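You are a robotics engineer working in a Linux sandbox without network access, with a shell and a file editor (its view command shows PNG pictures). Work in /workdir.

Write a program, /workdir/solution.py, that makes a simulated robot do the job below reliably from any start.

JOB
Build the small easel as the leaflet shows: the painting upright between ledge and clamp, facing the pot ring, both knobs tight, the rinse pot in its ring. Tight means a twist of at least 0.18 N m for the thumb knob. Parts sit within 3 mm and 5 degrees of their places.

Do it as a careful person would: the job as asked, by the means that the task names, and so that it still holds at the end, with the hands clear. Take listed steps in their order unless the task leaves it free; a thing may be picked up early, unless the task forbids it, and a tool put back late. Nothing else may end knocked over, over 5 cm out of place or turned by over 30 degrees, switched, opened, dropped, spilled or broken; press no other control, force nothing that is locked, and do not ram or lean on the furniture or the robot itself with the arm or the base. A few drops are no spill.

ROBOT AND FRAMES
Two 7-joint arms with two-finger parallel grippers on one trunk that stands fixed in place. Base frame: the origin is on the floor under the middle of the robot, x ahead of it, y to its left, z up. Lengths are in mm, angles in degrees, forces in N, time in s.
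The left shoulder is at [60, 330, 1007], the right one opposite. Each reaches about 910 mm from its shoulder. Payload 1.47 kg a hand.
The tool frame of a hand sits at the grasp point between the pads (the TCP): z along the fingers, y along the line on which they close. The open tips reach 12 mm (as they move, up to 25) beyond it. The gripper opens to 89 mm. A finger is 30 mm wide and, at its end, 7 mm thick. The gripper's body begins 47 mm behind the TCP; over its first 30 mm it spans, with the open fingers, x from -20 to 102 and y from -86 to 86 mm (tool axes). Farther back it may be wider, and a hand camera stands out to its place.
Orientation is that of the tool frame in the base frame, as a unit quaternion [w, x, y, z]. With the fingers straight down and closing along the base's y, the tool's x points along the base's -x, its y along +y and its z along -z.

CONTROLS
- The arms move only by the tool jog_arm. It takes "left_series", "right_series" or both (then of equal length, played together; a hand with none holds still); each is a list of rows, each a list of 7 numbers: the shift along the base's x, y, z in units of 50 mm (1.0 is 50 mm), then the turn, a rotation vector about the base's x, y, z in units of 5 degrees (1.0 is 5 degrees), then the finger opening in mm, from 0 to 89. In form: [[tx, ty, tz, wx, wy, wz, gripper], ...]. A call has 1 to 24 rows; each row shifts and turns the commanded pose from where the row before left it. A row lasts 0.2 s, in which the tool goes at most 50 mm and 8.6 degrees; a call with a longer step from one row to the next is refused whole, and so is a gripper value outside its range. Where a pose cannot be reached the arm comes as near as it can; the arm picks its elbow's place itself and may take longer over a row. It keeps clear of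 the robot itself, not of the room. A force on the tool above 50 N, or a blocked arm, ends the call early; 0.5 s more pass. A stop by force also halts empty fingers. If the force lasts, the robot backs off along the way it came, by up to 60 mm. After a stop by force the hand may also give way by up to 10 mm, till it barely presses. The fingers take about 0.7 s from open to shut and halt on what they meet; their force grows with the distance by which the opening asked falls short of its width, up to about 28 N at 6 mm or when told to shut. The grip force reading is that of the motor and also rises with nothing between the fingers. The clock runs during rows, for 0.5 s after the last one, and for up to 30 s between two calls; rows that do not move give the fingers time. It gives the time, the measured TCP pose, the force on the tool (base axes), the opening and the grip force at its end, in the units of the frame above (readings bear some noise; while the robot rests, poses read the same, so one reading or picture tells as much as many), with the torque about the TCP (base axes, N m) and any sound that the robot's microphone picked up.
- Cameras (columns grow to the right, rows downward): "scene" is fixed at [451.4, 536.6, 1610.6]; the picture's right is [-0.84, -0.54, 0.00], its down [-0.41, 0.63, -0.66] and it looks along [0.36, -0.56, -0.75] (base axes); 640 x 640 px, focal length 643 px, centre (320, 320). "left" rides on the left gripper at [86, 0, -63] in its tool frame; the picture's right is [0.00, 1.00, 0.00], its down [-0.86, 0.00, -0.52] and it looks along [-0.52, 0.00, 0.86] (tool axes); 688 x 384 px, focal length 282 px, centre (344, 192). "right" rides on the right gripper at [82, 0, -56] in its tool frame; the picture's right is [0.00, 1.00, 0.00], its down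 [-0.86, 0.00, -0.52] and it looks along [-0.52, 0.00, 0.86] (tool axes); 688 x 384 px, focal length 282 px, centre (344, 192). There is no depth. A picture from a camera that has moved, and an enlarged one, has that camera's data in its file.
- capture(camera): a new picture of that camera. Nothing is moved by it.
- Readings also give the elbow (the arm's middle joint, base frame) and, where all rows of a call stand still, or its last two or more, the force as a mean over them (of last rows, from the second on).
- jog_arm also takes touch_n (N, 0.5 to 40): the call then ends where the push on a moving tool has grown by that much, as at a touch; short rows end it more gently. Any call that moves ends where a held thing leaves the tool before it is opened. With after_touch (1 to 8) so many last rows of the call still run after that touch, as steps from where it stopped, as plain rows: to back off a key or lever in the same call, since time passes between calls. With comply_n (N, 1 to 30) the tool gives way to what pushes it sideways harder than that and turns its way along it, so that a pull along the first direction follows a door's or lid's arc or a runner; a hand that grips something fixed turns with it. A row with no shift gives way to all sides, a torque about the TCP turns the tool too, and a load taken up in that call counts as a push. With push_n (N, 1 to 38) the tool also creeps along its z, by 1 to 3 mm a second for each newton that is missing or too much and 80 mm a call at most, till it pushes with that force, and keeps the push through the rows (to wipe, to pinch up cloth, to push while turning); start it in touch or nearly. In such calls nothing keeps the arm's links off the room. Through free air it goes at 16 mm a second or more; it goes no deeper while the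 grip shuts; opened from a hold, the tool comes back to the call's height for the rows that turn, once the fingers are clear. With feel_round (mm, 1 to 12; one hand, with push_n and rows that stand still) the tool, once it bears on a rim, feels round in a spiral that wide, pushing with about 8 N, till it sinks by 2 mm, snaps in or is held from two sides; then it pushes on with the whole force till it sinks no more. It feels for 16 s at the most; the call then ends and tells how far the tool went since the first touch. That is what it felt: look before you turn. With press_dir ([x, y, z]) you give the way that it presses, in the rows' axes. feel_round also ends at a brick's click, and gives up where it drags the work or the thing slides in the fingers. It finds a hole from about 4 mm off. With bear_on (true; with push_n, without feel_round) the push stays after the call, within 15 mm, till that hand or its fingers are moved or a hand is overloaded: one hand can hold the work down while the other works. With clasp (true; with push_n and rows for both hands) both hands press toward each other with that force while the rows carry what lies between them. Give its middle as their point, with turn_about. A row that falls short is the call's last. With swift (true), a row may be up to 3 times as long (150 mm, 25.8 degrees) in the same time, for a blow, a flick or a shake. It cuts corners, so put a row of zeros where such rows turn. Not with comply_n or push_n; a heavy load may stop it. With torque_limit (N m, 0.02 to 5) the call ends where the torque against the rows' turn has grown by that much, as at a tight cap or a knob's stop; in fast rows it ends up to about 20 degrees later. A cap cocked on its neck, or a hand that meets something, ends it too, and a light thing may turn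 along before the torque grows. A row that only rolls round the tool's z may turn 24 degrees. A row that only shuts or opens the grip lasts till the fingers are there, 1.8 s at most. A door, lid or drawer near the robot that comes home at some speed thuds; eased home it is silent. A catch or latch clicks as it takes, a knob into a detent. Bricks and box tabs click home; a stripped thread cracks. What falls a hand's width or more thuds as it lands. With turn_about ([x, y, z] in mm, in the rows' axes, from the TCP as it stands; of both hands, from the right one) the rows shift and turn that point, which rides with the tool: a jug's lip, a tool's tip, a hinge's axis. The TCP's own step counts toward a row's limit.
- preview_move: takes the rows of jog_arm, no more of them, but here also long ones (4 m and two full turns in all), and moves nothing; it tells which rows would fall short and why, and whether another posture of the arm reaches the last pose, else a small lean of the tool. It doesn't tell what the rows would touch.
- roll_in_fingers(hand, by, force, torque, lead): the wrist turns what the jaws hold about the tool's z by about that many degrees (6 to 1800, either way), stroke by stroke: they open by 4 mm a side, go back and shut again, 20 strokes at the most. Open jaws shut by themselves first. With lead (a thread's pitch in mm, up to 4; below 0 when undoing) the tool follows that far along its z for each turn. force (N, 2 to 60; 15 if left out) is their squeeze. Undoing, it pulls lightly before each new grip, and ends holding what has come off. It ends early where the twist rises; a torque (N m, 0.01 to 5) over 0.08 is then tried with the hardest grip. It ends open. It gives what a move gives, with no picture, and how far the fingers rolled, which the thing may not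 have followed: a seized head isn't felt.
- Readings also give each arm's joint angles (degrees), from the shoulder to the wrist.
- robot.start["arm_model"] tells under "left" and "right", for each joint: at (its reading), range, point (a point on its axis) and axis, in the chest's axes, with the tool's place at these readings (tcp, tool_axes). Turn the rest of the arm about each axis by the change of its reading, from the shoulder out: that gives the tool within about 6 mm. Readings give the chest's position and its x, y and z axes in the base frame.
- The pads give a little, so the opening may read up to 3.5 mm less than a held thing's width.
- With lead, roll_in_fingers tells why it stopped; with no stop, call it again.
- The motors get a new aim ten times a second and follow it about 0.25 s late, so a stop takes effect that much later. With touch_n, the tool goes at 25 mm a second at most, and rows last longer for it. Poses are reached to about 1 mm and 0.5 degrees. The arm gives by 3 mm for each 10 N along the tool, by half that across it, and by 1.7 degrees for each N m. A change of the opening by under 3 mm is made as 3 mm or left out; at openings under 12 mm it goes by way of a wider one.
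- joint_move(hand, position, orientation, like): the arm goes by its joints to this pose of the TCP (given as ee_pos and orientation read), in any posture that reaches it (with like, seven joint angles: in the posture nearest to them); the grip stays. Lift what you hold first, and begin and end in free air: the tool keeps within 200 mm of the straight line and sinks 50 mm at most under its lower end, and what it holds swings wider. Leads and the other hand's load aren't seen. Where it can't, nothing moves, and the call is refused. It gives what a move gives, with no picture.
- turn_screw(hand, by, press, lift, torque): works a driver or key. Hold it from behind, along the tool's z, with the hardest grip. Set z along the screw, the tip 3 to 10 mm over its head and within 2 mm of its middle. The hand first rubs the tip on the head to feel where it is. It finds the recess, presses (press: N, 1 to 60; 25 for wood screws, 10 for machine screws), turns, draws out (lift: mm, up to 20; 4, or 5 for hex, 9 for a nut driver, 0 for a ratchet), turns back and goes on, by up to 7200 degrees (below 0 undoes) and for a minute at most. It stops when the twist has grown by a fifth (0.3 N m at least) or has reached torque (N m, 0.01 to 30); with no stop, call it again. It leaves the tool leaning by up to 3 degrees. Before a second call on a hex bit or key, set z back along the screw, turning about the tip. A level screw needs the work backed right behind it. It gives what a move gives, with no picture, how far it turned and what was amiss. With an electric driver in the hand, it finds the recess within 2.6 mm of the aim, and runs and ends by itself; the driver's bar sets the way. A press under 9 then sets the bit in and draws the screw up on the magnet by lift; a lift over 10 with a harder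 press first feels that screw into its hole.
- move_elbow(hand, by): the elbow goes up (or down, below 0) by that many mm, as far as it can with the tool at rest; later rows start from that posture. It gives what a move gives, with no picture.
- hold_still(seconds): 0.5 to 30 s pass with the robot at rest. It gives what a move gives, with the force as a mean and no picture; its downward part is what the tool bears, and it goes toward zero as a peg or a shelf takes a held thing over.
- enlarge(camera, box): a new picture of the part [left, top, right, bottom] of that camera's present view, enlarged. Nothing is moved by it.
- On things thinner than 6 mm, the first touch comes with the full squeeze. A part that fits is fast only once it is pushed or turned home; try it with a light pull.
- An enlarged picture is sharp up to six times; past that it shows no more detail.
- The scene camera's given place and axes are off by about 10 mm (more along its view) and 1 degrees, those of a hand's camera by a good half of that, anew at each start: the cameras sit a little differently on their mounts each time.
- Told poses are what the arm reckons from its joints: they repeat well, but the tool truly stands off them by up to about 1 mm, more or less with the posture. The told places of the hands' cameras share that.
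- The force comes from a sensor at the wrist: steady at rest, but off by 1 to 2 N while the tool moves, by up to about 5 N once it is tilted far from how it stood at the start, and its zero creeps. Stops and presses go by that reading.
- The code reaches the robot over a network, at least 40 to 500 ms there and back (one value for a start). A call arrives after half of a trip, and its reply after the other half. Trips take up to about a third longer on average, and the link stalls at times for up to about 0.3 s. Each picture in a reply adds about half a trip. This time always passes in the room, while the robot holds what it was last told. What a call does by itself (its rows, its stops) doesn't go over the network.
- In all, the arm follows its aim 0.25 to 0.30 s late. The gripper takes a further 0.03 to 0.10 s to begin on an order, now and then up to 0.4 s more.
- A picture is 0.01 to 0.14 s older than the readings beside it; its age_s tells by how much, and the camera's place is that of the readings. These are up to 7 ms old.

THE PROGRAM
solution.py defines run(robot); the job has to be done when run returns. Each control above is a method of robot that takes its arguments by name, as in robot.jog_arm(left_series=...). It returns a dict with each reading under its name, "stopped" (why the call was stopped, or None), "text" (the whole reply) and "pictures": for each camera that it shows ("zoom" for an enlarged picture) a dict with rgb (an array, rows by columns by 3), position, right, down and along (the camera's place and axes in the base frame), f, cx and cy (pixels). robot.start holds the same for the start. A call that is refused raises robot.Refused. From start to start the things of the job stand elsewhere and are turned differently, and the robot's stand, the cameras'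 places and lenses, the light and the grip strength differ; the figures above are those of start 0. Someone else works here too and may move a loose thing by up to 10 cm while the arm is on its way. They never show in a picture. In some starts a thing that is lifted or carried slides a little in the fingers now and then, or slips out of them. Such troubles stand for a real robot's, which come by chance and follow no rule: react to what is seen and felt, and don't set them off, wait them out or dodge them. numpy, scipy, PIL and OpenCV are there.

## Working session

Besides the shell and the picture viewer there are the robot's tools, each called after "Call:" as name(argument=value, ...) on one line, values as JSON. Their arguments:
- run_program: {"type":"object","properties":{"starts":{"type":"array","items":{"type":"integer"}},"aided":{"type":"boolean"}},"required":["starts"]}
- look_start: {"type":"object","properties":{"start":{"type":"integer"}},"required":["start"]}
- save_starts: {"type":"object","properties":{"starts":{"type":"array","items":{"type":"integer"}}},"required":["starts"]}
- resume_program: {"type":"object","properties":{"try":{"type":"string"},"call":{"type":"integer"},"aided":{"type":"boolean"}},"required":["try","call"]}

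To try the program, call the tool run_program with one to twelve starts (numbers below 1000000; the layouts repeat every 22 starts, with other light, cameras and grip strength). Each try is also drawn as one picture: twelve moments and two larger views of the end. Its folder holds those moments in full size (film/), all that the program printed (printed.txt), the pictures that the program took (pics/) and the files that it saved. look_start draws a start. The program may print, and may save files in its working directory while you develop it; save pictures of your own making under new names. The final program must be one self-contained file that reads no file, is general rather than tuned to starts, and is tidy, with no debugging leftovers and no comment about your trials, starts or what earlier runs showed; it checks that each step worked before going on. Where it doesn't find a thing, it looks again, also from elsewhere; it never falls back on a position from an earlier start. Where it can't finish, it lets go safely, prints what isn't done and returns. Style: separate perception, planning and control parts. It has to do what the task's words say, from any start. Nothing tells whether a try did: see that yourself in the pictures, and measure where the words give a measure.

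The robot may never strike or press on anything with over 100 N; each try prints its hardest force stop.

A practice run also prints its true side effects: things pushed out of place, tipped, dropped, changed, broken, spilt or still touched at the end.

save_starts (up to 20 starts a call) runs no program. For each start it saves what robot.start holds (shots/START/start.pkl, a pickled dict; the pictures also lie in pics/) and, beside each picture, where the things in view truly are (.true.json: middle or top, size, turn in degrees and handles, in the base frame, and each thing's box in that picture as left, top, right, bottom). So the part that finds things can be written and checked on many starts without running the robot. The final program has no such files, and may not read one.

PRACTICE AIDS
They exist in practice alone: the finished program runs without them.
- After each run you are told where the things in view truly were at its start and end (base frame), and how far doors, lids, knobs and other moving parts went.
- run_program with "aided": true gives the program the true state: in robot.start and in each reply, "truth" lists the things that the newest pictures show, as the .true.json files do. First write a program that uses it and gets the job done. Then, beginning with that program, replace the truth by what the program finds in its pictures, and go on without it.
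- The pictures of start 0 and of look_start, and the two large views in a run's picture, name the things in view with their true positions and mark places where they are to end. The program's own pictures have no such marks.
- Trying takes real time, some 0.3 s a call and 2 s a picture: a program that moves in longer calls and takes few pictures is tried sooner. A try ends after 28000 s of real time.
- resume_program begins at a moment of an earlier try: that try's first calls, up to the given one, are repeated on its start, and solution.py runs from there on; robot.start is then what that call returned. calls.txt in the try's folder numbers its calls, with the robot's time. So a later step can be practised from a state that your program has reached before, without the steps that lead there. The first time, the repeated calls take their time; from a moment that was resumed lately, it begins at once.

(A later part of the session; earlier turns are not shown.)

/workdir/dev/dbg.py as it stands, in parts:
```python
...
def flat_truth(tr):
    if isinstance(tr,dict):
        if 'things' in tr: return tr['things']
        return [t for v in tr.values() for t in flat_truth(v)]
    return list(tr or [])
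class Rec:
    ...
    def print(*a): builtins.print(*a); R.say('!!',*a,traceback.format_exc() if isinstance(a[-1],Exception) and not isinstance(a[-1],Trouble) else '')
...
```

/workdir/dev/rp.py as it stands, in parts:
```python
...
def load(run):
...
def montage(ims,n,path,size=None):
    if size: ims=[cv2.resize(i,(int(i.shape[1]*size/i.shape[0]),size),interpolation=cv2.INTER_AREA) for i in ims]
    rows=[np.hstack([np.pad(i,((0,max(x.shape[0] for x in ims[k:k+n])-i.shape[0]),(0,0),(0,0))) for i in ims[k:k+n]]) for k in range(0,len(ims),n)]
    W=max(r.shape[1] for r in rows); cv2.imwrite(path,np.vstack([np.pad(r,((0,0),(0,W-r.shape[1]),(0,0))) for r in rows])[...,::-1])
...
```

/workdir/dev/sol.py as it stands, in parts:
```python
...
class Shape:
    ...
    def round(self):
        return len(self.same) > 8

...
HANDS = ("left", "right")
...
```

```bash
cd /workdir/runs; for s in 22 27 28; do echo ---- $s; grep -E "^(#|!!|==|END|  REF)" 023_start$s/log.txt | cut -c1-200 | grep -vE "^# lower|^#    |find_missing|== recover" | head -48; done
```

```text
---- 22
#> drops [np.str_('clamp'), np.str_('pot'), np.str_('rail'), np.str_('ledge'), np.str_('base')]
# survey edge 482.0 left [ 0.3  4.6 -5.6  0.5  0.3  0.3] right [-1.5 -1.5 14.5  0.2  0.2  0.3] scene [ -0.2   0.5 -14.6   0.5  -0.5  -0.7]
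== place_base call 24 t=34
# before_pick base [722.6 -96.1 769.2] err [ 1.6 -0.1  0.2] yaw -83.4/-83.0 tilt 0.1/0 cpu 1.1
# between_fingers True bas:0.98/199 cpu 0.0
#> DROP base [ 695.  -110.7  868.6]
!! Trouble: the base slipped out of the left hand 
== place_base call 38 t=90
!! Trouble: the base is not where it was 
== place_base call 43 t=97
!! Trouble: the base is not where it was 
== place_base call 46 t=100
!! Trouble: the base is not where it was 
== place_base call 49 t=104
!! Trouble: the base is not where it was 
== place_base call 52 t=108
!! Trouble: the base is not where it was 
== place_base call 55 t=112
!! Trouble: the base is not where it was 
== place_base call 58 t=115
!! Trouble: the base is not where it was 
!! Not done: mast, mast, spacer, spacer, ledge, painting, clamp, rail, knob, knob, pot 
END t=124 cpu 71 mem 440
---- 27
#> drops [np.str_('pot'), np.str_('mast'), np.str_('ledge'), np.str_('spacer'), np.str_('base')]
# survey edge 482.0 left [-4.6  0.8 -1.7  0.5  0.3  0.8] right [-0.6 -0.3 -4.2  0.2 -0.1  0.2] scene [  0.6   0.2 -29.7   0.5   0.    0.4]
== place_base call 25 t=40
# before_pick base [615.8 -86.9 769.4] err [-0.2  0.1  0.4] yaw -110.2/-110.0 tilt 0.1/0 cpu 1.8
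!! Trouble: the base lies elsewhere 
== place_base call 29 t=73
# before_pick base [615.8 -86.7 769.4] err [-0.2  0.3  0.4] yaw -110.2/-110.0 tilt 0.2/0 cpu 1.0
# between_fingers True bas:0.98/160 cpu 0.0
#> DROP base [ 603.4 -105.3  819.2]
!! Trouble: the base slipped out of the right hand 
== place_base call 42 t=94
# before_pick base [ 604.2 -103.3  768.8] err [ 0.2 -0.3 -0.2] yaw -43.6/-44.0 tilt 0.1/0 cpu 1.1
!! Trouble: the base lies elsewhere 
== place_base call 46 t=99
# before_pick base [ 603.5 -102.9  768.8] err [-0.5  0.1 -0.2] yaw -43.7/-44.0 tilt 0.1/0 cpu 1.0
# between_fingers True bas:0.94/183 cpu 0.0
# place_base True base [605.5 -92.  768.6] err [ 0.5 -0.  -0.4] yaw 29.7/30.0 tilt 0.1/0 cpu 3.4
== mount mast 0 call 61 t=121
# next_move left [698.6  71.  748.1] cost 2.5 table False hook None toolz [0.13, -0.0, -0.99] -> [0.85, 0.51, 0.13] cpu 0.8
# find_stud mast [698.2  70.9 748.2] err [-0.8 -0.1  0.2] yaw -91.9/-92.0 tilt 89.9/90 cpu 0.1
# before_pick mast [698.2  70.9 748.2] err [-0.8 -0.1  0.2] yaw -91.9/-92.0 tilt 89.9/90 cpu 1.0
# between_fingers True mas:0.98/34 cpu 0.0
#> DROP mast [640.4  88.3 803.1]
!! Trouble: the mast slipped out of the left hand 
# find_on_easel mast 0 None cpu 1.2
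#> found mast [642.4  92.5 748.3] err [-0.6  0.5  0.3] yaw -85.3/-85.0 tilt 90.0/90 rest 0
#> truth easel mast [643.0, 92.0, 748.0] tilt 90; easel mast [666.0, -288.0, 748.0] tilt 90;
== mount mast 0 call 89 t=160
# next_move right [ 665.5 -288.7  747.8] cost 4.7 table False hook None toolz [-0.13, -0.02, -0.99] -> [0.87, 0.47, -0.13] cpu 0.4
# find_stud mast [ 665.  -288.9  747.8] err [-1.  -0.9 -0.2] yaw -81.4/-81.0 tilt 89.8/90 cpu 0.1
# before_pick mast [ 665.  -288.9  747.8] err [-1.  -0.9 -0.2] yaw -81.4/-81.0 tilt 89.8/90 cpu 0.9
# between_fingers True mas:0.97/44 cpu 0.0
# find_stud mast [626.3 -18.4 951.2] err [ 0.3 -0.4  0.2] yaw 29.1/-61.0 tilt 11.0/11 cpu 0.1
# before_placing mast [626.3 -18.4 951.2] err [ 0.3 -0.4  0.2] yaw 29.1/-61.0 tilt 11.0/11 | mas:0.13/42 cpu 2.1
!! Trouble: the mast is far from where it should be 
== mount mast 0 call 109 t=189
# next_move right [ 712. -180.  748.] cost 5.0 table False hook None toolz [-0.11, -0.07, -0.99] -> [0.79, 0.6, -0.13] cpu 0.4
# find_stud mast [ 711.4 -181.5  748. ] err [ 0.4 -0.5  0. ] yaw -57.0/-57.0 tilt 90.0/90 cpu 0.1
# before_pick mast [ 711.4 -181.5  748. ] err [ 0.4 -0.5  0. ] yaw -57.0/-57.0 tilt 90.0/90 cpu 1.0
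# between_fingers True mas:0.99/42 cpu 0.0
# find_stud mast [605.2  10.4 951. ] err [ 0.2  0.4 -0. ] yaw 38.6/-51.0 tilt 10.8/11 cpu 0.1
# before_placing mast [605.2  10.4 951. ] err [ 0.2  0.4 -0. ] yaw 38.6/-51.0 tilt 10.8/11 | mas:0.25/51 cpu 0.7
# work_down 0.557716588649167 cpu 0.0
# after_placing True mast [612.6  -0.1 889.2] err [ 0.6 -1.1  0.2] yaw 38.2/-51.0 tilt 10.8/11 | bas:0.92/517 mas:0.94/258 | 0  cpu 0.2
== mount mast 1 call 143 t=237
!! Trouble: the mast cannot be reached 
== mount mast 1 call 143 t=237
!! Trouble: the mast cannot be reached 
---- 28
#> drops [np.str_('rail'), np.str_('spacer'), np.str_('ledge'), np.str_('base'), np.str_('mast')]
# survey edge 479.0 left [-2.1  2.3 -8.1 -0.2  0.1 -0.3] right [-0.9  9.5 -3.7  0.2 -0.3 -0.2] scene [  0.4 -10.8 -18.8  -0.1  -0.2   0. ]
== place_base call 24 t=30
# before_pick base [ 661.7 -101.   768.1] err [-0.3  0.  -0.9] yaw -86.7/-87.0 tilt 0.2/0 cpu 1.1
# between_fingers True bas:0.84/151 cpu 0.0
#> DROP base [ 628.7 -101.2  814.4]
!! Trouble: the base slipped out of the right hand 
== place_base call 38 t=81
# before_pick base [ 633.3 -101.   768.4] err [ 0.3  0.  -0.6] yaw -32.4/-32.0 tilt 0.1/0 cpu 1.1
!! Trouble: the base lies elsewhere 
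== place_base call 42 t=85
# before_pick base [ 632.9 -101.9  768.2] err [-0.1 -0.9 -0.8] yaw -32.5/-32.0 tilt 0.2/0 cpu 1.1
# between_fingers True bas:0.95/150 cpu 0.0
# place_base True base [605.4 -92.7 768.3] err [ 0.4  0.3 -0.7] yaw 24.8/25.0 tilt 0.1/0 cpu 3.4
== mount mast 0 call 57 t=106
# next_move left [727.4  62.2 748.3] cost 2.8 table False hook None toolz [0.13, -0.01, -0.99] -> [0.89, 0.44, 0.13] cpu 0.7
# find_stud mast [727.1  61.9 748.1] err [-0.9  0.9  0.1] yaw -93.8/-94.0 tilt 90.0/90 cpu 0.1
# before_pick mast [727.1  61.9 748.1] err [-0.9  0.9  0.1] yaw -93.8/-94.0 tilt 90.0/90 cpu 0.9
# between_fingers True mas:0.98/36 cpu 0.0
#> DROP mast [634.2 -22.  983.1]
# find_stud mast [634.8 -20.  959. ] err [-4.2 12.  70. ] yaw 25.1/-65.0 tilt 10.8/11 cpu 0.1
# before_placing mast [634.8 -20.  959. ] err [-4.2 12.  70. ] yaw 25.1/-65.0 tilt 10.8/11 | mas:0.02/46 cpu 0.7
# find_stud mast [634.8 -24.4 930.5] err [-3.2  7.6 41.5] yaw 24.7/-65.0 tilt 11.0/11 cpu 0.1
# before_placing mast [634.8 -24.4 930.5] err [-3.2  7.6 41.5] yaw 24.7/-65.0 tilt 11.0/11 | mas:0.00/10 cpu 0.7
# find_stud mast [634.4 -28.1 900.7] err [0.4 0.9 5.7] yaw 25.1/-65.0 tilt 10.9/11 cpu 0.1
# before_placing mast [634.4 -28.1 900.7] err [0.4 0.9 5.7] yaw 25.1/-65.0 tilt 10.9/11 | mas:0.00/0 cpu 0.7
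!! Trouble: the mast is far from where it should be 
== mount mast 0 call 92 t=141
!! Trouble: no room to put the mast down 
== mount mast 0 call 92 t=141
!! Trouble: no room to put the mast down 
== mount mast 0 call 92 t=141
# next_move left [629. 320. 748.] cost 2.3 table False hook None toolz [-0.0, -0.0, -1.0] -> [0.42, -0.89, 0.19] cpu 0.7
# find_stud mast [629.7 320.5 748. ] err [ 3.7  4.5 -0. ] yaw -216.7/-37.0 tilt 90.0/90 cpu 0.1
# before_pick mast [629.7 320.5 748. ] err [ 3.7  4.5 -0. ] yaw -216.7/-37.0 tilt 90.0/90 cpu 1.0
# between_fingers True mas:0.63/60 cpu 0.0
# find_stud mast [632.4 -20.4 931.8] err [  2.4  -3.4 -24.2] yaw -64.4/25.0 tilt 10.9/169 cpu 0.1
# before_placing mast [632.4 -20.4 931.8] err [  2.4  -3.4 -24.2] yaw -64.4/25.0 tilt 10.9/169 | mas:0.30/29 cpu 0.8
!! Trouble: the mast is far from where it should be 
== mount mast 0 call 117 t=172
!! Trouble: no room to put the mast down 
== mount mast 0 call 117 t=172
  REFUSED joint_move [  -8.4   21.3   11.1  107.5   -5.1   51.6 -110.7] [606.2 314.1 862.7] it found no way there; nothing moved
# next_move left [589. 280. 748.] cost 2.4 table False hook None toolz [-0.0, -0.0, -1.0] -> [0.42, -0.89, 0.19] cpu 0.8
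# find_stud mast [591.1 280.8 748. ] err [ -9.9 -21.2   0. ] yaw -205.9/154.0 tilt 90.0/90 cpu 0.1
# before_pick mast [591.1 280.8 748. ] err [ -9.9 -21.2   0. ] yaw -205.9/154.0 tilt 90.0/90 cpu 1.1
# between_fingers True mas:0.63/58 cpu 0.0
# find_stud mast [633.1 -20.8 926.6] err [0.1 1.2 0.6] yaw -64.1/-155.0 tilt 11.0/11 cpu 0.1
```

```bash
cd /workdir/dev; export OMP_NUM_THREADS=1 OPENBLAS_NUM_THREADS=1
cat > t30.py <<'EOF'
# true moves of things that were not in a hand
from rp import *
for run in sys.argv[1:]:
    calls,states,_=load(run); last={}
    for n in sorted(calls):
        tr=flat_truth(calls[n][2].get('truth')) if calls[n][2]['pictures'] else []
        for t in tr:
            k=t.get('id',t['name'])
            if t['name'] not in('easel base','balloon painting','canvas stand','canvas ledge','canvas clamp','head rail','rinse pot'): continue
            c=np.r_[t['centre'],t['yaw']]
            if k in last and np.abs(c-last[k][1]).max()>2.5: print(run,k,last[k][0],'->',n,last[k][1],c,t.get('tilt'))
            last[k]=(n,c)
EOF
python3 t30.py 023_start27; sed -n '/== mount mast 0 call 61/,/mast is far/p' ../runs/023_start27/log.txt | cut -c1-180
```

```text
023_start27 easel base 25 -> 28 [ 686. -101.  769. -109.] [ 616.  -87.  769. -110.] 0
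023_start27 easel base 35 -> 45 [ 616.  -87.  769. -110.] [ 604. -103.  769.  -44.] 0
023_start27 easel base 52 -> 60 [ 604. -103.  769.  -44.] [605. -92. 769.  30.] 0
023_start27 easel base 98 -> 105 [605. -92. 769.  30.] [596. -67. 769.  39.] 0
== mount mast 0 call 61 t=121
# next_move left [698.6  71.  748.1] cost 2.5 table False hook None toolz [0.13, -0.0, -0.99] -> [0.85, 0.51, 0.13] cpu 0.8
  62 joint r [ 25.  32.   7.  78. -14.  77.   6.] dq0 t=125 p [595.6, -71.7, 928.6] F [-0.1, -0.1, -0.1] g 61.6  
  63 joint r [-27.  52.   8.  89.  74.  91. -95.] dq1 t=128 p [644.6, -295.2, 855.2] F [-0.4, 0.2, -0.3] g 61.6  
  64 joint l [24. 46. -1. 75. -2. 52. 22.] dq0 t=131 p [695.5, 71.9, 823.8] F [-0.4, 0.1, 0.0] g 15.1  
  65 jog_a l (1, [0.0, 0.0, 0.0, 0.0, 0.0, 0.0, 38.0])   t=132 p [695.5, 72.0, 823.8] F [-0.3, 0.0, -0.1] g 38.5  
  66 capture left
  67 capture scene
  68 enlarge scene
  69 enlarge scene
# find_stud mast [698.2  70.9 748.2] err [-0.8 -0.1  0.2] yaw -91.9/-92.0 tilt 89.9/90 cpu 0.1
# before_pick mast [698.2  70.9 748.2] err [-0.8 -0.1  0.2] yaw -91.9/-92.0 tilt 89.9/90 cpu 1.0
  70 jog_a l (4, [-0.5, -1.0, -54.8, 0.2, 0.1, -0.2, 38.0]) touch_n=8   t=137 p [695.1, 71.0, 769.4] F [-0.3, 0.2, 0.0] g 38.5  
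  71 capture left
# between_fingers True mas:0.98/34 cpu 0.0
  72 jog_a l (1, [0.0, 0.0, 0.0, 0.0, 0.0, 0.0, 0.0])   t=139 p [694.8, 71.1, 769.0] F [-0.3, 0.3, 0.0] g 16.1  
  73 jog_a l (6, [0.3, -0.1, 55.0, -0.2, -0.2, 0.4, 0.0])   t=142 p [695.2, 70.4, 825.0] F [-0.5, 0.2, -0.8] g 16.1  
  74 joint l [ 31.  44.   2.  80. -33.  65.  59.] dq0 t=143 p [635.9, 78.8, 822.1] F [-0.9, 0.2, -0.8] g 16.1  
#> DROP mast [640.4  88.3 803.1]
  75 jog_a l (1, [0.0, 0.0, 0.0, 0.0, 0.0, 0.0, 36.1])   t=144 p [635.9, 78.8, 822.0] F [-1.0, 0.2, -0.2] g 35.9  
  76 jog_a l (1, [0.0, 0.0, 0.0, 0.0, 0.0, 0.0, 0.0])   t=146 p [635.9, 78.8, 822.0] F [-0.9, 0.1, -0.3] g 0.0  
  77 joint l [  48.   39.    9.   92. -102.   96.  141.] dq2 t=148 p [609.1, -28.8, 1027.2] F [-2.3, 0.8, 0.7] g 0.0  
!! Trouble: the mast slipped out of the left hand 
== recover mast 0 call 77 t=148
  78 jog_a l (1, [0.0, 0.0, 0.0, 0.0, 0.0, 0.0, 30.1])   t=149 p [609.1, -28.8, 1026.9] F [-2.1, 0.5, 0.5] g 29.9  
  79 joint l [ 58.  26.  17.  98. -80.  87.  82.] dq0 t=152 p [450.3, -128.3, 1013.2] F [-2.2, 1.0, 0.6] g 29.9  
  80 enlarge left
  81 joint r [ -16.   20.    0.  112.   79.   87. -132.] dq1 t=154 p [592.6, -232.8, 998.4] F [0.2, 0.5, 0.2] g 61.6  
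  82 enlarge right
  83 enlarge scene
# find_on_easel mast 0 None cpu 1.2
== find_missing [ 627.2  -17.6 1030.4] call 83 t=154
  84 joint l [ 51. -24.   8. 132. -50.  58. 118.] dq4 t=157 p [390.4, 24.0, 1103.3] F [-1.4, 1.0, 0.2] g 29.9  
  85 capture left
  86 joint r [  -3.   38.    3.   79.   46.   84. -150.] dq1 t=160 p [641.2, -168.0, 933.6] F [-0.3, 0.0, -0.3] g 61.6  
  87 capture right
  88 enlarge scene
# find_missing [] cpu 2.2
#> found mast [642.4  92.5 748.3] err [-0.6  0.5  0.3] yaw -85.3/-85.0 tilt 90.0/90 rest 0
  89 capture scene
#> truth easel mast [643.0, 92.0, 748.0] tilt 90; easel mast [666.0, -288.0, 748.0] tilt 90;
== mount mast 0 call 89 t=160
# next_move right [ 665.5 -288.7  747.8] cost 4.7 table False hook None toolz [-0.13, -0.02, -0.99] -> [0.87, 0.47, -0.13] cpu 0.4
  90 joint l [-13.  59.  20.  66.  54.  82. -80.] dq2 t=167 p [688.7, 122.9, 884.2] F [0.3, -0.7, 0.1] g 29.9  
  91 joint r [ 6. 42. -2. 80.  1. 66. -5.] dq0 t=171 p [668.1, -288.5, 823.4] F [-0.1, 0.1, -0.1] g 61.6  
  92 jog_a r (1, [0.0, 0.0, 0.0, 0.0, 0.0, 0.0, 38.0])   t=172 p [668.0, -288.5, 823.3] F [-0.1, 0.3, 0.0] g 37.7  
  93 capture right
  94 capture scene
  95 enlarge scene
  96 enlarge scene
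# find_stud mast [ 665.  -288.9  747.8] err [-1.  -0.9 -0.2] yaw -81.4/-81.0 tilt 89.8/90 cpu 0.1
# before_pick mast [ 665.  -288.9  747.8] err [-1.  -0.9 -0.2] yaw -81.4/-81.0 tilt 89.8/90 cpu 0.9
  97 jog_a r (4, [-0.8, 0.0, -54.7, -0.1, 0.1, -0.1, 38.0]) touch_n=8   t=177 p [666.6, -288.7, 768.3] F [0.0, 0.2, -0.1] g 37.7  
  98 capture right
# between_fingers True mas:0.97/44 cpu 0.0
  99 jog_a r (1, [0.0, 0.0, 0.0, 0.0, 0.0, 0.0, 0.0])   t=178 p [666.6, -288.7, 768.6] F [-0.2, 0.2, 0.6] g 16.1  
  100 jog_a r (6, [0.7, 0.2, 55.0, -0.1, 0.1, -0.1, 0.0])   t=180 p [667.3, -288.5, 824.1] F [-0.2, -0.2, -0.6] g 16.1  
  101 joint r [ 16.   6.  -4. 103.   4.  47.  -7.] dq2 t=182 p [646.7, -198.2, 1058.5] F [-0.2, -0.1, -0.8] g 16.1  
  102 joint r [ 31.  34.  -2. 131.   1. -68. -10.] dq59 t=185 p [608.2, -28.5, 951.3] F [-0.2, 0.2, -0.5] g 16.1  
  103 joint r [ -4.  31.  39. 133.   6. -62. -32.] dq1 t=188 p [608.5, -28.4, 1000.9] F [-0.6, -0.2, -0.3] g 16.1  
  104 joint r [ 31.  34.  -2. 131.   1. -68. -10.] dq1 t=189 p [608.3, -28.6, 951.0] F [-0.2, -0.3, -0.3] g 16.1  
  105 capture right
  106 enlarge left
  107 enlarge scene
  108 enlarge scene
  109 enlarge scene
# find_stud mast [626.3 -18.4 951.2] err [ 0.3 -0.4  0.2] yaw 29.1/-61.0 tilt 11.0/11 cpu 0.1
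# before_placing mast [626.3 -18.4 951.2] err [ 0.3 -0.4  0.2] yaw 29.1/-61.0 tilt 11.0/11 | mas:0.13/42 cpu 2.1
!! Trouble: the mast is far from where it should be 
```

```bash
cd /workdir/dev; export OMP_NUM_THREADS=1 OPENBLAS_NUM_THREADS=1
cat > t31.py <<'EOF'
from rp import *
import glob
tot=0; neg=0
for d in sorted(glob.glob('/workdir/runs/0[12]*_start*/rec.pkl')):
    run=d.split('/')[-2]
    try: calls,states,_=load(run)
    except Exception as e: continue
    q={}
    for n in sorted(calls):
        nm,kw,r=calls[n]
        if nm=='joint_move':
            h=kw['hand']; got=np.array(r[h+'_joint angles']); like=np.array(kw['like']); tot+=1; neg+=like[5]<0
            if np.abs(got-like).max()>9: print(run,n,h[0],'g%.0f'%r[h+'_finger_gap'],q.get(h),'like',like.round(),'got',got.round())
        for h in HANDS:
            if h+'_joint angles' in r: q[h]=np.round(r[h+'_joint angles'])
print(tot,neg)
EOF
python3 t31.py
```

```text
013_start6 52 r g16 [ 28.  15.  -0. 122.   3. -20.  12.] like [ 45.  36. -15. 130.   9. -66.  -5.] got [ 76.  49. -53. 131.   5. -63.  25.]
014_start0 160 l g52 [  23.   18.   -5.  129.  -23.   14. -140.] like [  46.   -4.   -6.  104.  -19.   61. -108.] got [  35.   -4.    6.  104.  -18.   61. -108.]
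014_start13 16 r g16 [-11.  -9. -12. 138.  53.  31. -85.] like [ 24.   1.   4. 122. -20.  36.  42.] got [  7.   2.  21. 122. -20.  36.  42.]
014_start13 382 l g69 [  4.  39.   3.  91.   3.  27. -10.] like [ 60.  -2. -19. 131. -63.  57.  85.] got [ 46.  -2.  -6. 131. -63.  56.  85.]
014_start13 402 r g69 [ 42.  20. -12.  89. -40.  96. 150.] like [ 22.  -4.  33. 118. -48.  80. 145.] got [ 32.  -4.  23. 118. -48.  80. 145.]
014_start7 372 r g40 [ 22.  24.  -7.  85. -33.  82.  90.] like [-25.  -4.  -3. 122.  54.  68. -78.] got [-15.  -4. -13. 122.  54.  67. -77.]
014_start7 392 r g40 [  6.  -2.  21. 114. -60.  83. 123.] like [-34.   3.   8. 134. -72. -16.  88.] got [-21.   3.  -5. 134. -73. -16.  89.]
018_start3 146 l g28 [ 34.  11.  11. 113. 113. -32. 100.] like [ 53.  43.   4.  96. 114. -49. 122.] got [ 52.  30.   3. 104. 108. -47. 123.]
018_start3 220 r g30 [-32. -12.   2. 128.  45.  45. -77.] like [ -1.  -1.  13. 131.  84.   2. -55.] got [-10.  -0.  23. 131.  86.   2. -57.]
018_start3 254 l g28 [  12.   -3.   -7.  103. -106.   -1.  106.] like [ -12.   -2.    4.  104. -115.  -23.  102.] got [   6.   -2.  -14.  104. -116.  -22.  103.]
018_start3 273 l g28 [ 39.  -8. -13. 134. -25.   5.  -6.] like [ 53.   4. -25. 137. -35.  14. -27.] got [ 40.   3. -12. 137. -36.  14. -27.]
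018_start3 307 l g28 [ 52. -15.  -0. 128. -50.  80. 142.] like [  9.   3.   5. 124. -77.  -5. 126.] got [ 20.   3.  -6. 124. -76.  -6. 126.]
018_start5 369 r g40 [ 49. -11. -63. 122.  68.  46. -86.] like [ 85.   3. -46. 105.  20.  25.  25.] got [ 76.   2. -36. 105.  19.  25.  26.]
021_start23 470 r g0 [ 15. -14.   1. 137. -48.  11.  25.] like [-23.   2.  17.  85.  19.  78. -60.] got [-11.   1.   6.  85.  19.  77. -60.]
021_start25 422 r g70 [ 54.  12.  -1.  98. -24.  66.  84.] like [-19.  32.  29.  90. -48. -61.  41.] got [ -28.    6.   36.  105.  138.   57. -130.]
022_start26 131 l g28 [ 26.  -2.  -6. 104.  51.  35.  73.] like [ 62.  -2. -29. 118.  53.  34. 105.] got [ 31.  -2.   1. 118.  54.  34. 104.]
022_start26 132 l g28 [ 31.  -2.   1. 118.  54.  34. 104.] like [ 27.  -0. -26. 111.  50.   8.  94.] got [ 13.  -0. -13. 111.  49.   8.  95.]
022_start37 19 r g14 [ -9.   6.   5. 121.  66.  45. -75.] like [ 19.  -3.   1. 129.   0.  30.   0.] got [  5.  -3.  15. 128.   2.  30.  -1.]
022_start43 13 l g15 [ 48.  17.   4. 111. -56.  39.  93.] like [ 56.   5. -16. 119. -55.  65. 145.] got [ 46.   5.  -6. 120. -56.  65. 146.]
023_start27 102 r g16 [ 14.   6.  -2. 103.   4.  48.  -7.] like [ 31.  34.  -2. 131.   1. -68. -10.] got [-17.  53.  57. 130.   4. -69. -54.]
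023_start27 128 r g16 [ 18.  19.  20.  82. -12.  48.   2.] like [ -3.  44.  35. 131. -10. -67. -32.] got [-23.  62.  62. 132.  -7. -64. -61.]
2300 170
```

```bash
cd /workdir/dev; export OMP_NUM_THREADS=1 OPENBLAS_NUM_THREADS=1
grep -E "^(#>|!!)" ../runs/023_start33/log.txt | cut -c1-200 | head -12;  grep -E "^(#>|!!)" ../runs/023_start28/log.txt | cut -c1-200 | tail -22 | head -8; sed -n '/DROP mast/,/mast is far/p' ../runs/023_start28/log.txt | cut -c1-170 | grep -v "enlarge\|find_stud"
cat > t32.py <<'EOF'
from rp import *
ims=[]
for run,ns in(('023_start22',(41,42)),('023_start27',(141,142,143)),('023_start33',range(215,228))):
    rec=load(run); ims+=[cv2.imread(p)[...,::-1] for (k,c),p in rec[2].items() if k in ns][-4:]; print(run,[k for k in rec[2] if k[0] in ns][-4:])
montage(ims,3,'/tmp/a.png',384)
EOF
python3 t32.py
```

```text
#> drops [np.str_('knob'), np.str_('mast'), np.str_('ledge'), np.str_('rail'), np.str_('base')]
#> found rail [ 743.1 -474.9  746.7] err [-1.9  1.1 -0.3] yaw 152.9/-27.0 tilt 0.1/0 rest 0
#> truth head rail [745.0, -476.0, 747.0] tilt 0;
#> DROP base [609.2 -87.6 845.7]
!! Trouble: the base slipped out of the left hand 
#> DROP mast [677.9  83.1 973.9]
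!! Trouble: the mast slipped out of the left hand 
#> found mast [676.5  96.9 748.1] err [-2.5  0.9  0.1] yaw -99.6/-23.0 tilt 89.9/90 rest 0
#> truth easel mast [679.0, 96.0, 748.0] tilt 90; easel mast [639.0, -25.0, 889.0] tilt 11;
#> DROP ledge [ 629.5   13.2 1083.6]
!! Trouble: the ledge slipped out of the left hand 
#> found ledge [587.8  56.8 750.4] err [ 0.8  1.8 -4.6] yaw 12.9/13.0 tilt 0.1/170 rest 1
!! Trouble: no room to put the mast down 
!! Trouble: the mast is far from where it should be 
!! Trouble: no room to put the mast down 
#> DROP spacer [672.1 164.  880.3]
!! Trouble: the spacer slipped out of the left hand 
#> truth spacer block [665.0, 146.0, 768.0] tilt 90; spacer block [542.0, 308.0, 753.0] tilt 0;
!! Trouble: no spacer is to be seen 
#> truth spacer block [665.0, 146.0, 768.0] tilt 90; spacer block [643.0, -44.0, 807.0] tilt 10;
#> DROP mast [634.2 -22.  983.1]
  72 jog_a l (1, [0.0, 0.0, 0.0, 0.0, 0.0, 0.0, 36.0])   t=130 p [615.5, -30.9, 980.1] F [0.2, -0.2, 0.0] g 36.1  
  73 jog_a l (1, [0.0, 0.0, 0.0, 0.0, 0.0, 0.0, 0.0])   t=132 p [615.2, -30.4, 979.8] F [-0.5, 2.0, -0.1] g 16.3  
  74 joint l [  50.   45.    6.   95. -105.   92.  150.] dq1 t=132 p [617.1, -28.8, 958.3] F [-1.1, 3.7, 13.9] g 16.3  
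  75 capture left
# before_placing mast [634.8 -20.  959. ] err [-4.2 12.  70. ] yaw 25.1/-65.0 tilt 10.8/11 | mas:0.02/46 cpu 0.7
  80 jog_a l (2, [-1.3, -0.5, -9.3, 0.2, -0.6, -0.3, 0.0])   t=135 p [615.8, -29.4, 949.8] F [-1.2, 3.6, 16.3] g 16.0  
  81 capture left
# before_placing mast [634.8 -24.4 930.5] err [-3.2  7.6 41.5] yaw 24.7/-65.0 tilt 11.0/11 | mas:0.00/10 cpu 0.7
  86 jog_a l (4, [-1.4, 4.2, 19.6, 0.1, 0.1, 0.1, 0.0])   t=137 p [611.3, -27.3, 956.5] F [-0.4, -0.4, -0.1] g 16.0  
  87 capture left
# before_placing mast [634.4 -28.1 900.7] err [0.4 0.9 5.7] yaw 25.1/-65.0 tilt 10.9/11 | mas:0.00/0 cpu 0.7
!! Trouble: the mast is far from where it should be 
023_start22 [(42, 'right')]
023_start27 [(141, 'right'), (142, 'left'), (143, 'zoom')]
023_start33 [(222, 'left'), (224, 'right'), (225, 'zoom'), (226, 'scene')]
```

View /tmp/a.png

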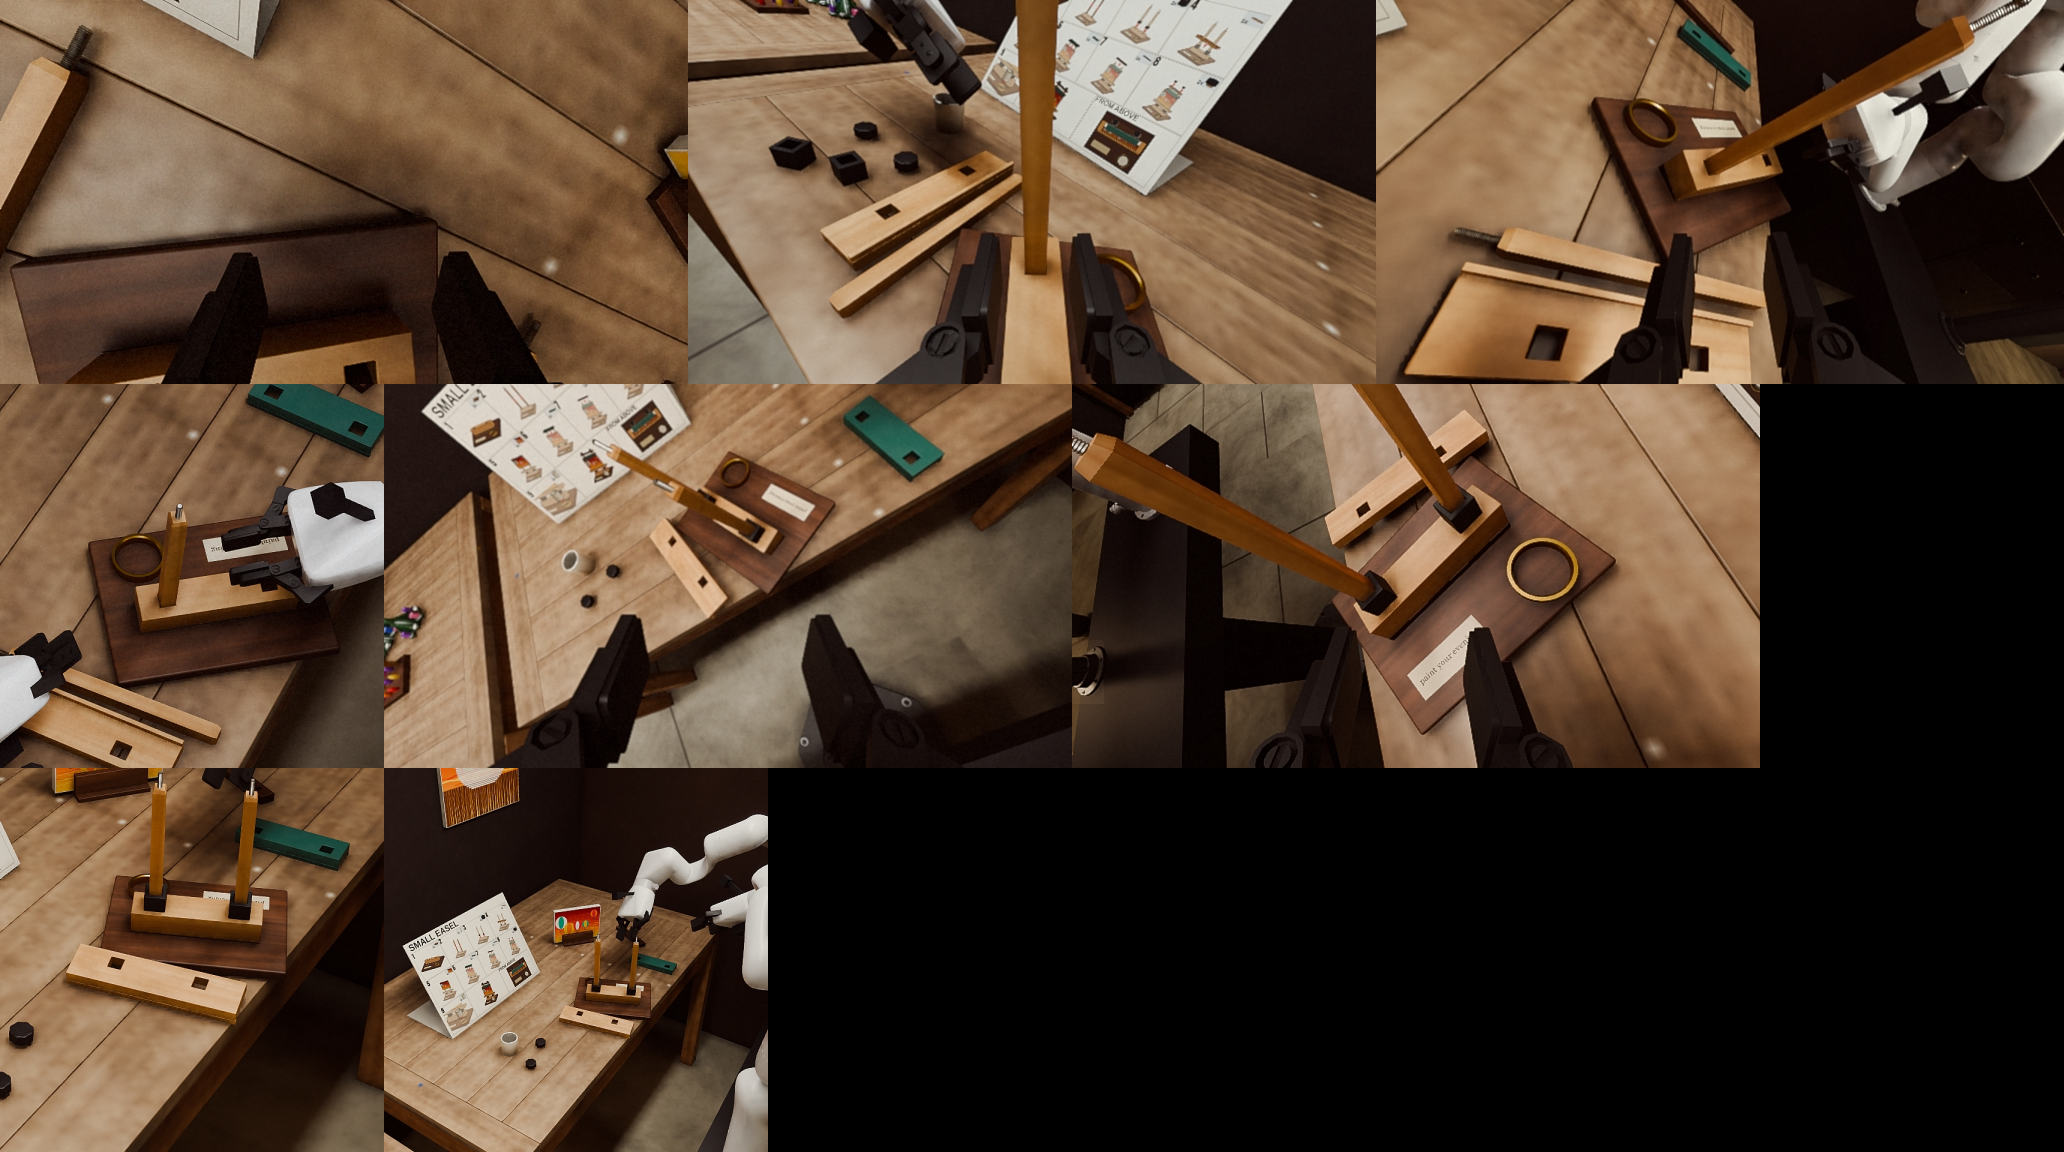

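```bash
cd /workdir/dev; export OMP_NUM_THREADS=1 OPENBLAS_NUM_THREADS=1; cat t20.py; ls ../runs | tr '\n' ' '; python3 t20.py $(ls ../runs | grep -E "^0(14|18|19|20|21|22)_") 2>&1 | cut -c1-260 | tail -40
```

```text
# slides in the hand: truth pose in tool frame through every hold, and gap history
from rp import *
for run in sys.argv[1:]:
    rec=load(run); calls=rec[0]; print('==',run)
    for h in HANDS:
        hold=None
        for n in sorted(calls):
            name,k,r=calls[n]
            if name=='jog_arm' and h+'_series' in k:
                s=np.array(k[h+'_series'])
                if s[-1,6]==0 and hold is None and r[h+'_finger_gap']>5:
                    T=tool_pose(r,h); tr=[t for m in range(n-2,n) for t in flat_truth(calls[m][2].get('truth'))]
                    t=min(tr,key=lambda t:norm(np.array(t['centre'])-apply(T,(0,0,25)))) if tr else None
                    hold=dict(n=n,t0=r['time'],name=t and t['name'],gaps=[r[h+'_finger_gap']],pos=[apply(inv(T),t['centre'])] if t else [])
                    continue
                if s[-1,6]>0 and hold:
                    print(h[0],hold['n'],'%3.0fs'%(r['time']-hold['t0']),hold['name'],'gaps',[g for i,g in enumerate(hold['gaps']) if i==0 or abs(g-hold['gaps'][i-1])>.25],'pos',*hold['pos'][:1],*hold['pos'][1:][:1],*hold['pos'][2:][-1:]); hold=None
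            if name=='roll_in_fingers' and hold and k['hand']==h: hold['rolled']=1
            if hold and not hold.get('rolled'):
                if h+'_finger_gap' in r: hold['gaps'].append(r[h+'_finger_gap']); T=tool_pose(r,h)
                tr=[t for t in flat_truth(r.get('truth')) if t['name']==hold['name']] if r['pictures'] else []
                if tr:
                    t=min(tr,key=lambda t:norm(np.array(t['centre'])-apply(T,(0,0,25)))); hold['pos'].append(apply(inv(T),t['centre']))
002_start0 003_start3 004_start0 005_start0 006_start0 007_start0 007_start16 007_start18 008_start0 008_start1 008_start2 008_start3 009_start10 009_start11 009_start12 009_start13 009_start14 009_start15 009_start4 009_start5 009_start6 009_start7 009_start8 009_start9 010_start6 011_start6 012_start6 013_start12 013_start6 014_start0 014_start1 014_start13 014_start7 015_start0 016_start0 017_start0 018_start1 018_start12 018_start3 018_start5 019_start12 020_start12 021_start20 021_start21 021_start23 021_start25 022_start26 022_start37 022_start42 022_start43 023_start22 023_start27 023_start28 023_start33 l 299  18s thumb knob gaps [27.3] pos [-1.3  2.2 19.3] [-2.  -0.3 20. ] [-1.5 -1.  18.8]
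l 320  17s thumb knob gaps [28.8, 27.5] pos [-1.5  2.3 19.8] [-1.3 -0.5 19.3] [-1.3 -0.5 19.3]
l 341 193s thumb knob gaps [27.5] pos [-0.4  2.7 19.8] [-0.7  0.3 19.1] [-0.7  0.3 19.1]
l 409 208s thumb knob gaps [27.3] pos [ 0.4  1.1 19.9] [-0.8  0.5 19.6] [ 0.6 -0.  19.6]
l 468   9s rinse pot gaps [46.0] pos [ 0.3  0.7 21.5]
r 32  10s easel base gaps [40.0] pos [ 5.6 18.3 27.2]
r 86  16s easel mast gaps [16.1] pos [ 2.1  0.4 21.7] [ 1.2  0.2 21.6] [ 2.2  0.2 21.5]
r 135  21s spacer block gaps [27.9] pos [ 0.8 -1.2 24.5] [ 1.7 -0.3 23.9] [ 1.7 -0.3 23.9]
r 186  12s balloon painting gaps [10.3] pos [  2.1   0.6 117.9] [  1.4   2.3 118.6] [  1.9   2.7 119.3]
r 207  14s canvas clamp gaps [50.8] pos [20.3  1.5 15.7] [20.2  0.2 17. ] [20.2  0.4 16. ]
r 254  14s head rail gaps [26.0] pos [20.5  0.6 21.3] [20.5  0.6 21.1] [20.5  0.6 21.1]
r 485  17s rinse pot gaps [46.4, 46.0] pos [ 2.9  0.6 21. ] [ 5.1  0.1 19.8] [ 5.1  0.1 19.8]
== 022_start42
l 34  18s easel base gaps [39.9] pos [-10.8 -19.9  44.9]
l 83  20s easel mast gaps [16.0] pos [18.7 -0.9 24.8] [18.9  0.2 27.1] [19.1  0.3 26.9]
l 114  19s spacer block gaps [27.9] pos [-2.8 -1.3 25.9] [-1.5 -0.7 26.1] [-1.5 -0.7 26.1]
l 137  21s spacer block gaps [27.9] pos [-2.  -1.3 25.8] [-2.5  0.  26.7] [-2.5  0.  26.7]
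l 159  20s canvas ledge gaps [52.1] pos [-75.   -0.9  49.9] [-74.6   0.1  49.2] [-74.6   0.1  49.2]
l 277 171s thumb knob gaps [27.5] pos [-2.5 -0.4 19.4] [-2.1  0.6 19.2] [-2.1  0.6 19.2]
l 334 192s thumb knob gaps [29.2, 28.8] pos [ 0.2 -3.2 19.7] [-0.1  0.8 19.4] [-0.1  0.5 19.9]
l 403   8s rinse pot gaps [46.8] pos [-2.6 -0.6 20.9]
r 56  15s easel mast gaps [16.0] pos [ 0.5 -1.5 20.8] [ 1.2  0.3 21. ] [ 1.2  0.3 21. ]
r 184  14s balloon painting gaps [10.1, 10.5] pos [-9.5 -7.2 69.2] [-8.4 -0.5 65.2] [-8.5 -0.7 66.2]
r 207  13s canvas clamp gaps [51.2] pos [20.4 -1.3 16.4] [19.8 -1.  17.3] [19.8 -1.  17.3]
r 254  12s head rail gaps [26.0] pos [19.4 -2.1 20.4] [19.4 -0.1 21.5] [19.4  0.1 20.5]
r 420  16s rinse pot gaps [45.1] pos [ 3.6 -0.8 20.8] [ 3.4  0.7 22.2] [ 3.5 -0.2 21.1]
== 022_start43
l 34  27s easel base gaps [39.9] pos [ -6.8 -18.2  49.4]
l 58  15s easel mast gaps [15.9] pos [ 1.1  0.4 21.2] [ 1.2  0.  21. ] [ 1.2  0.  21. ]
l 111  20s spacer block gaps [27.9] pos [-0.5  0.4 25. ] [-0.6 -0.6 24.8] [-0.6 -0.6 24.8]
l 159  20s canvas ledge gaps [51.9] pos [-70.4  -0.9  63.3] [-70.7   0.2  62.6] [-70.7   0.2  62.6]
l 275 169s thumb knob gaps [29.1] pos [-2.  -0.1 20.2] [-1.3  0.5 18.7] [-0.9 -0.4 18.5]
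l 330 170s thumb knob gaps [28.8] pos [-1.2 -0.6 20.2] [-1.3  0.  20.2] [-1.3  0.  20.2]
l 406   8s rinse pot gaps [45.9] pos [-1.3  1.  21.3]
r 87  14s easel mast gaps [15.9] pos [-0.1 -1.3 20.9] [ 0.7  0.2 21.4] [ 0.7  0.2 21.4]
r 135  20s spacer block gaps [27.9] pos [-0.5  0.5 24.2] [ 0.3 -0.5 23.9] [ 0.3 -0.5 23.9]
r 184  11s balloon painting gaps [10.5] pos [-8.8 -7.3 69. ] [-8.5 -0.3 67.5] [-8.5 -0.3 67.5]
r 206  13s canvas clamp gaps [51.3] pos [19.4  0.2 16.6] [18.9 -1.1 16.2] [18.4 -0.2 16.3]
r 252  12s head rail gaps [26.1] pos [18.5  0.3 20.4] [17.9 -0.1 20.5] [17.9 -0.1 20.5]
r 423  19s rinse pot gaps [46.8] pos [ 1.9 -1.1 21.2] [ 0.9 -0.5 21.2] [ 0.9 -0.5 21.2]
```

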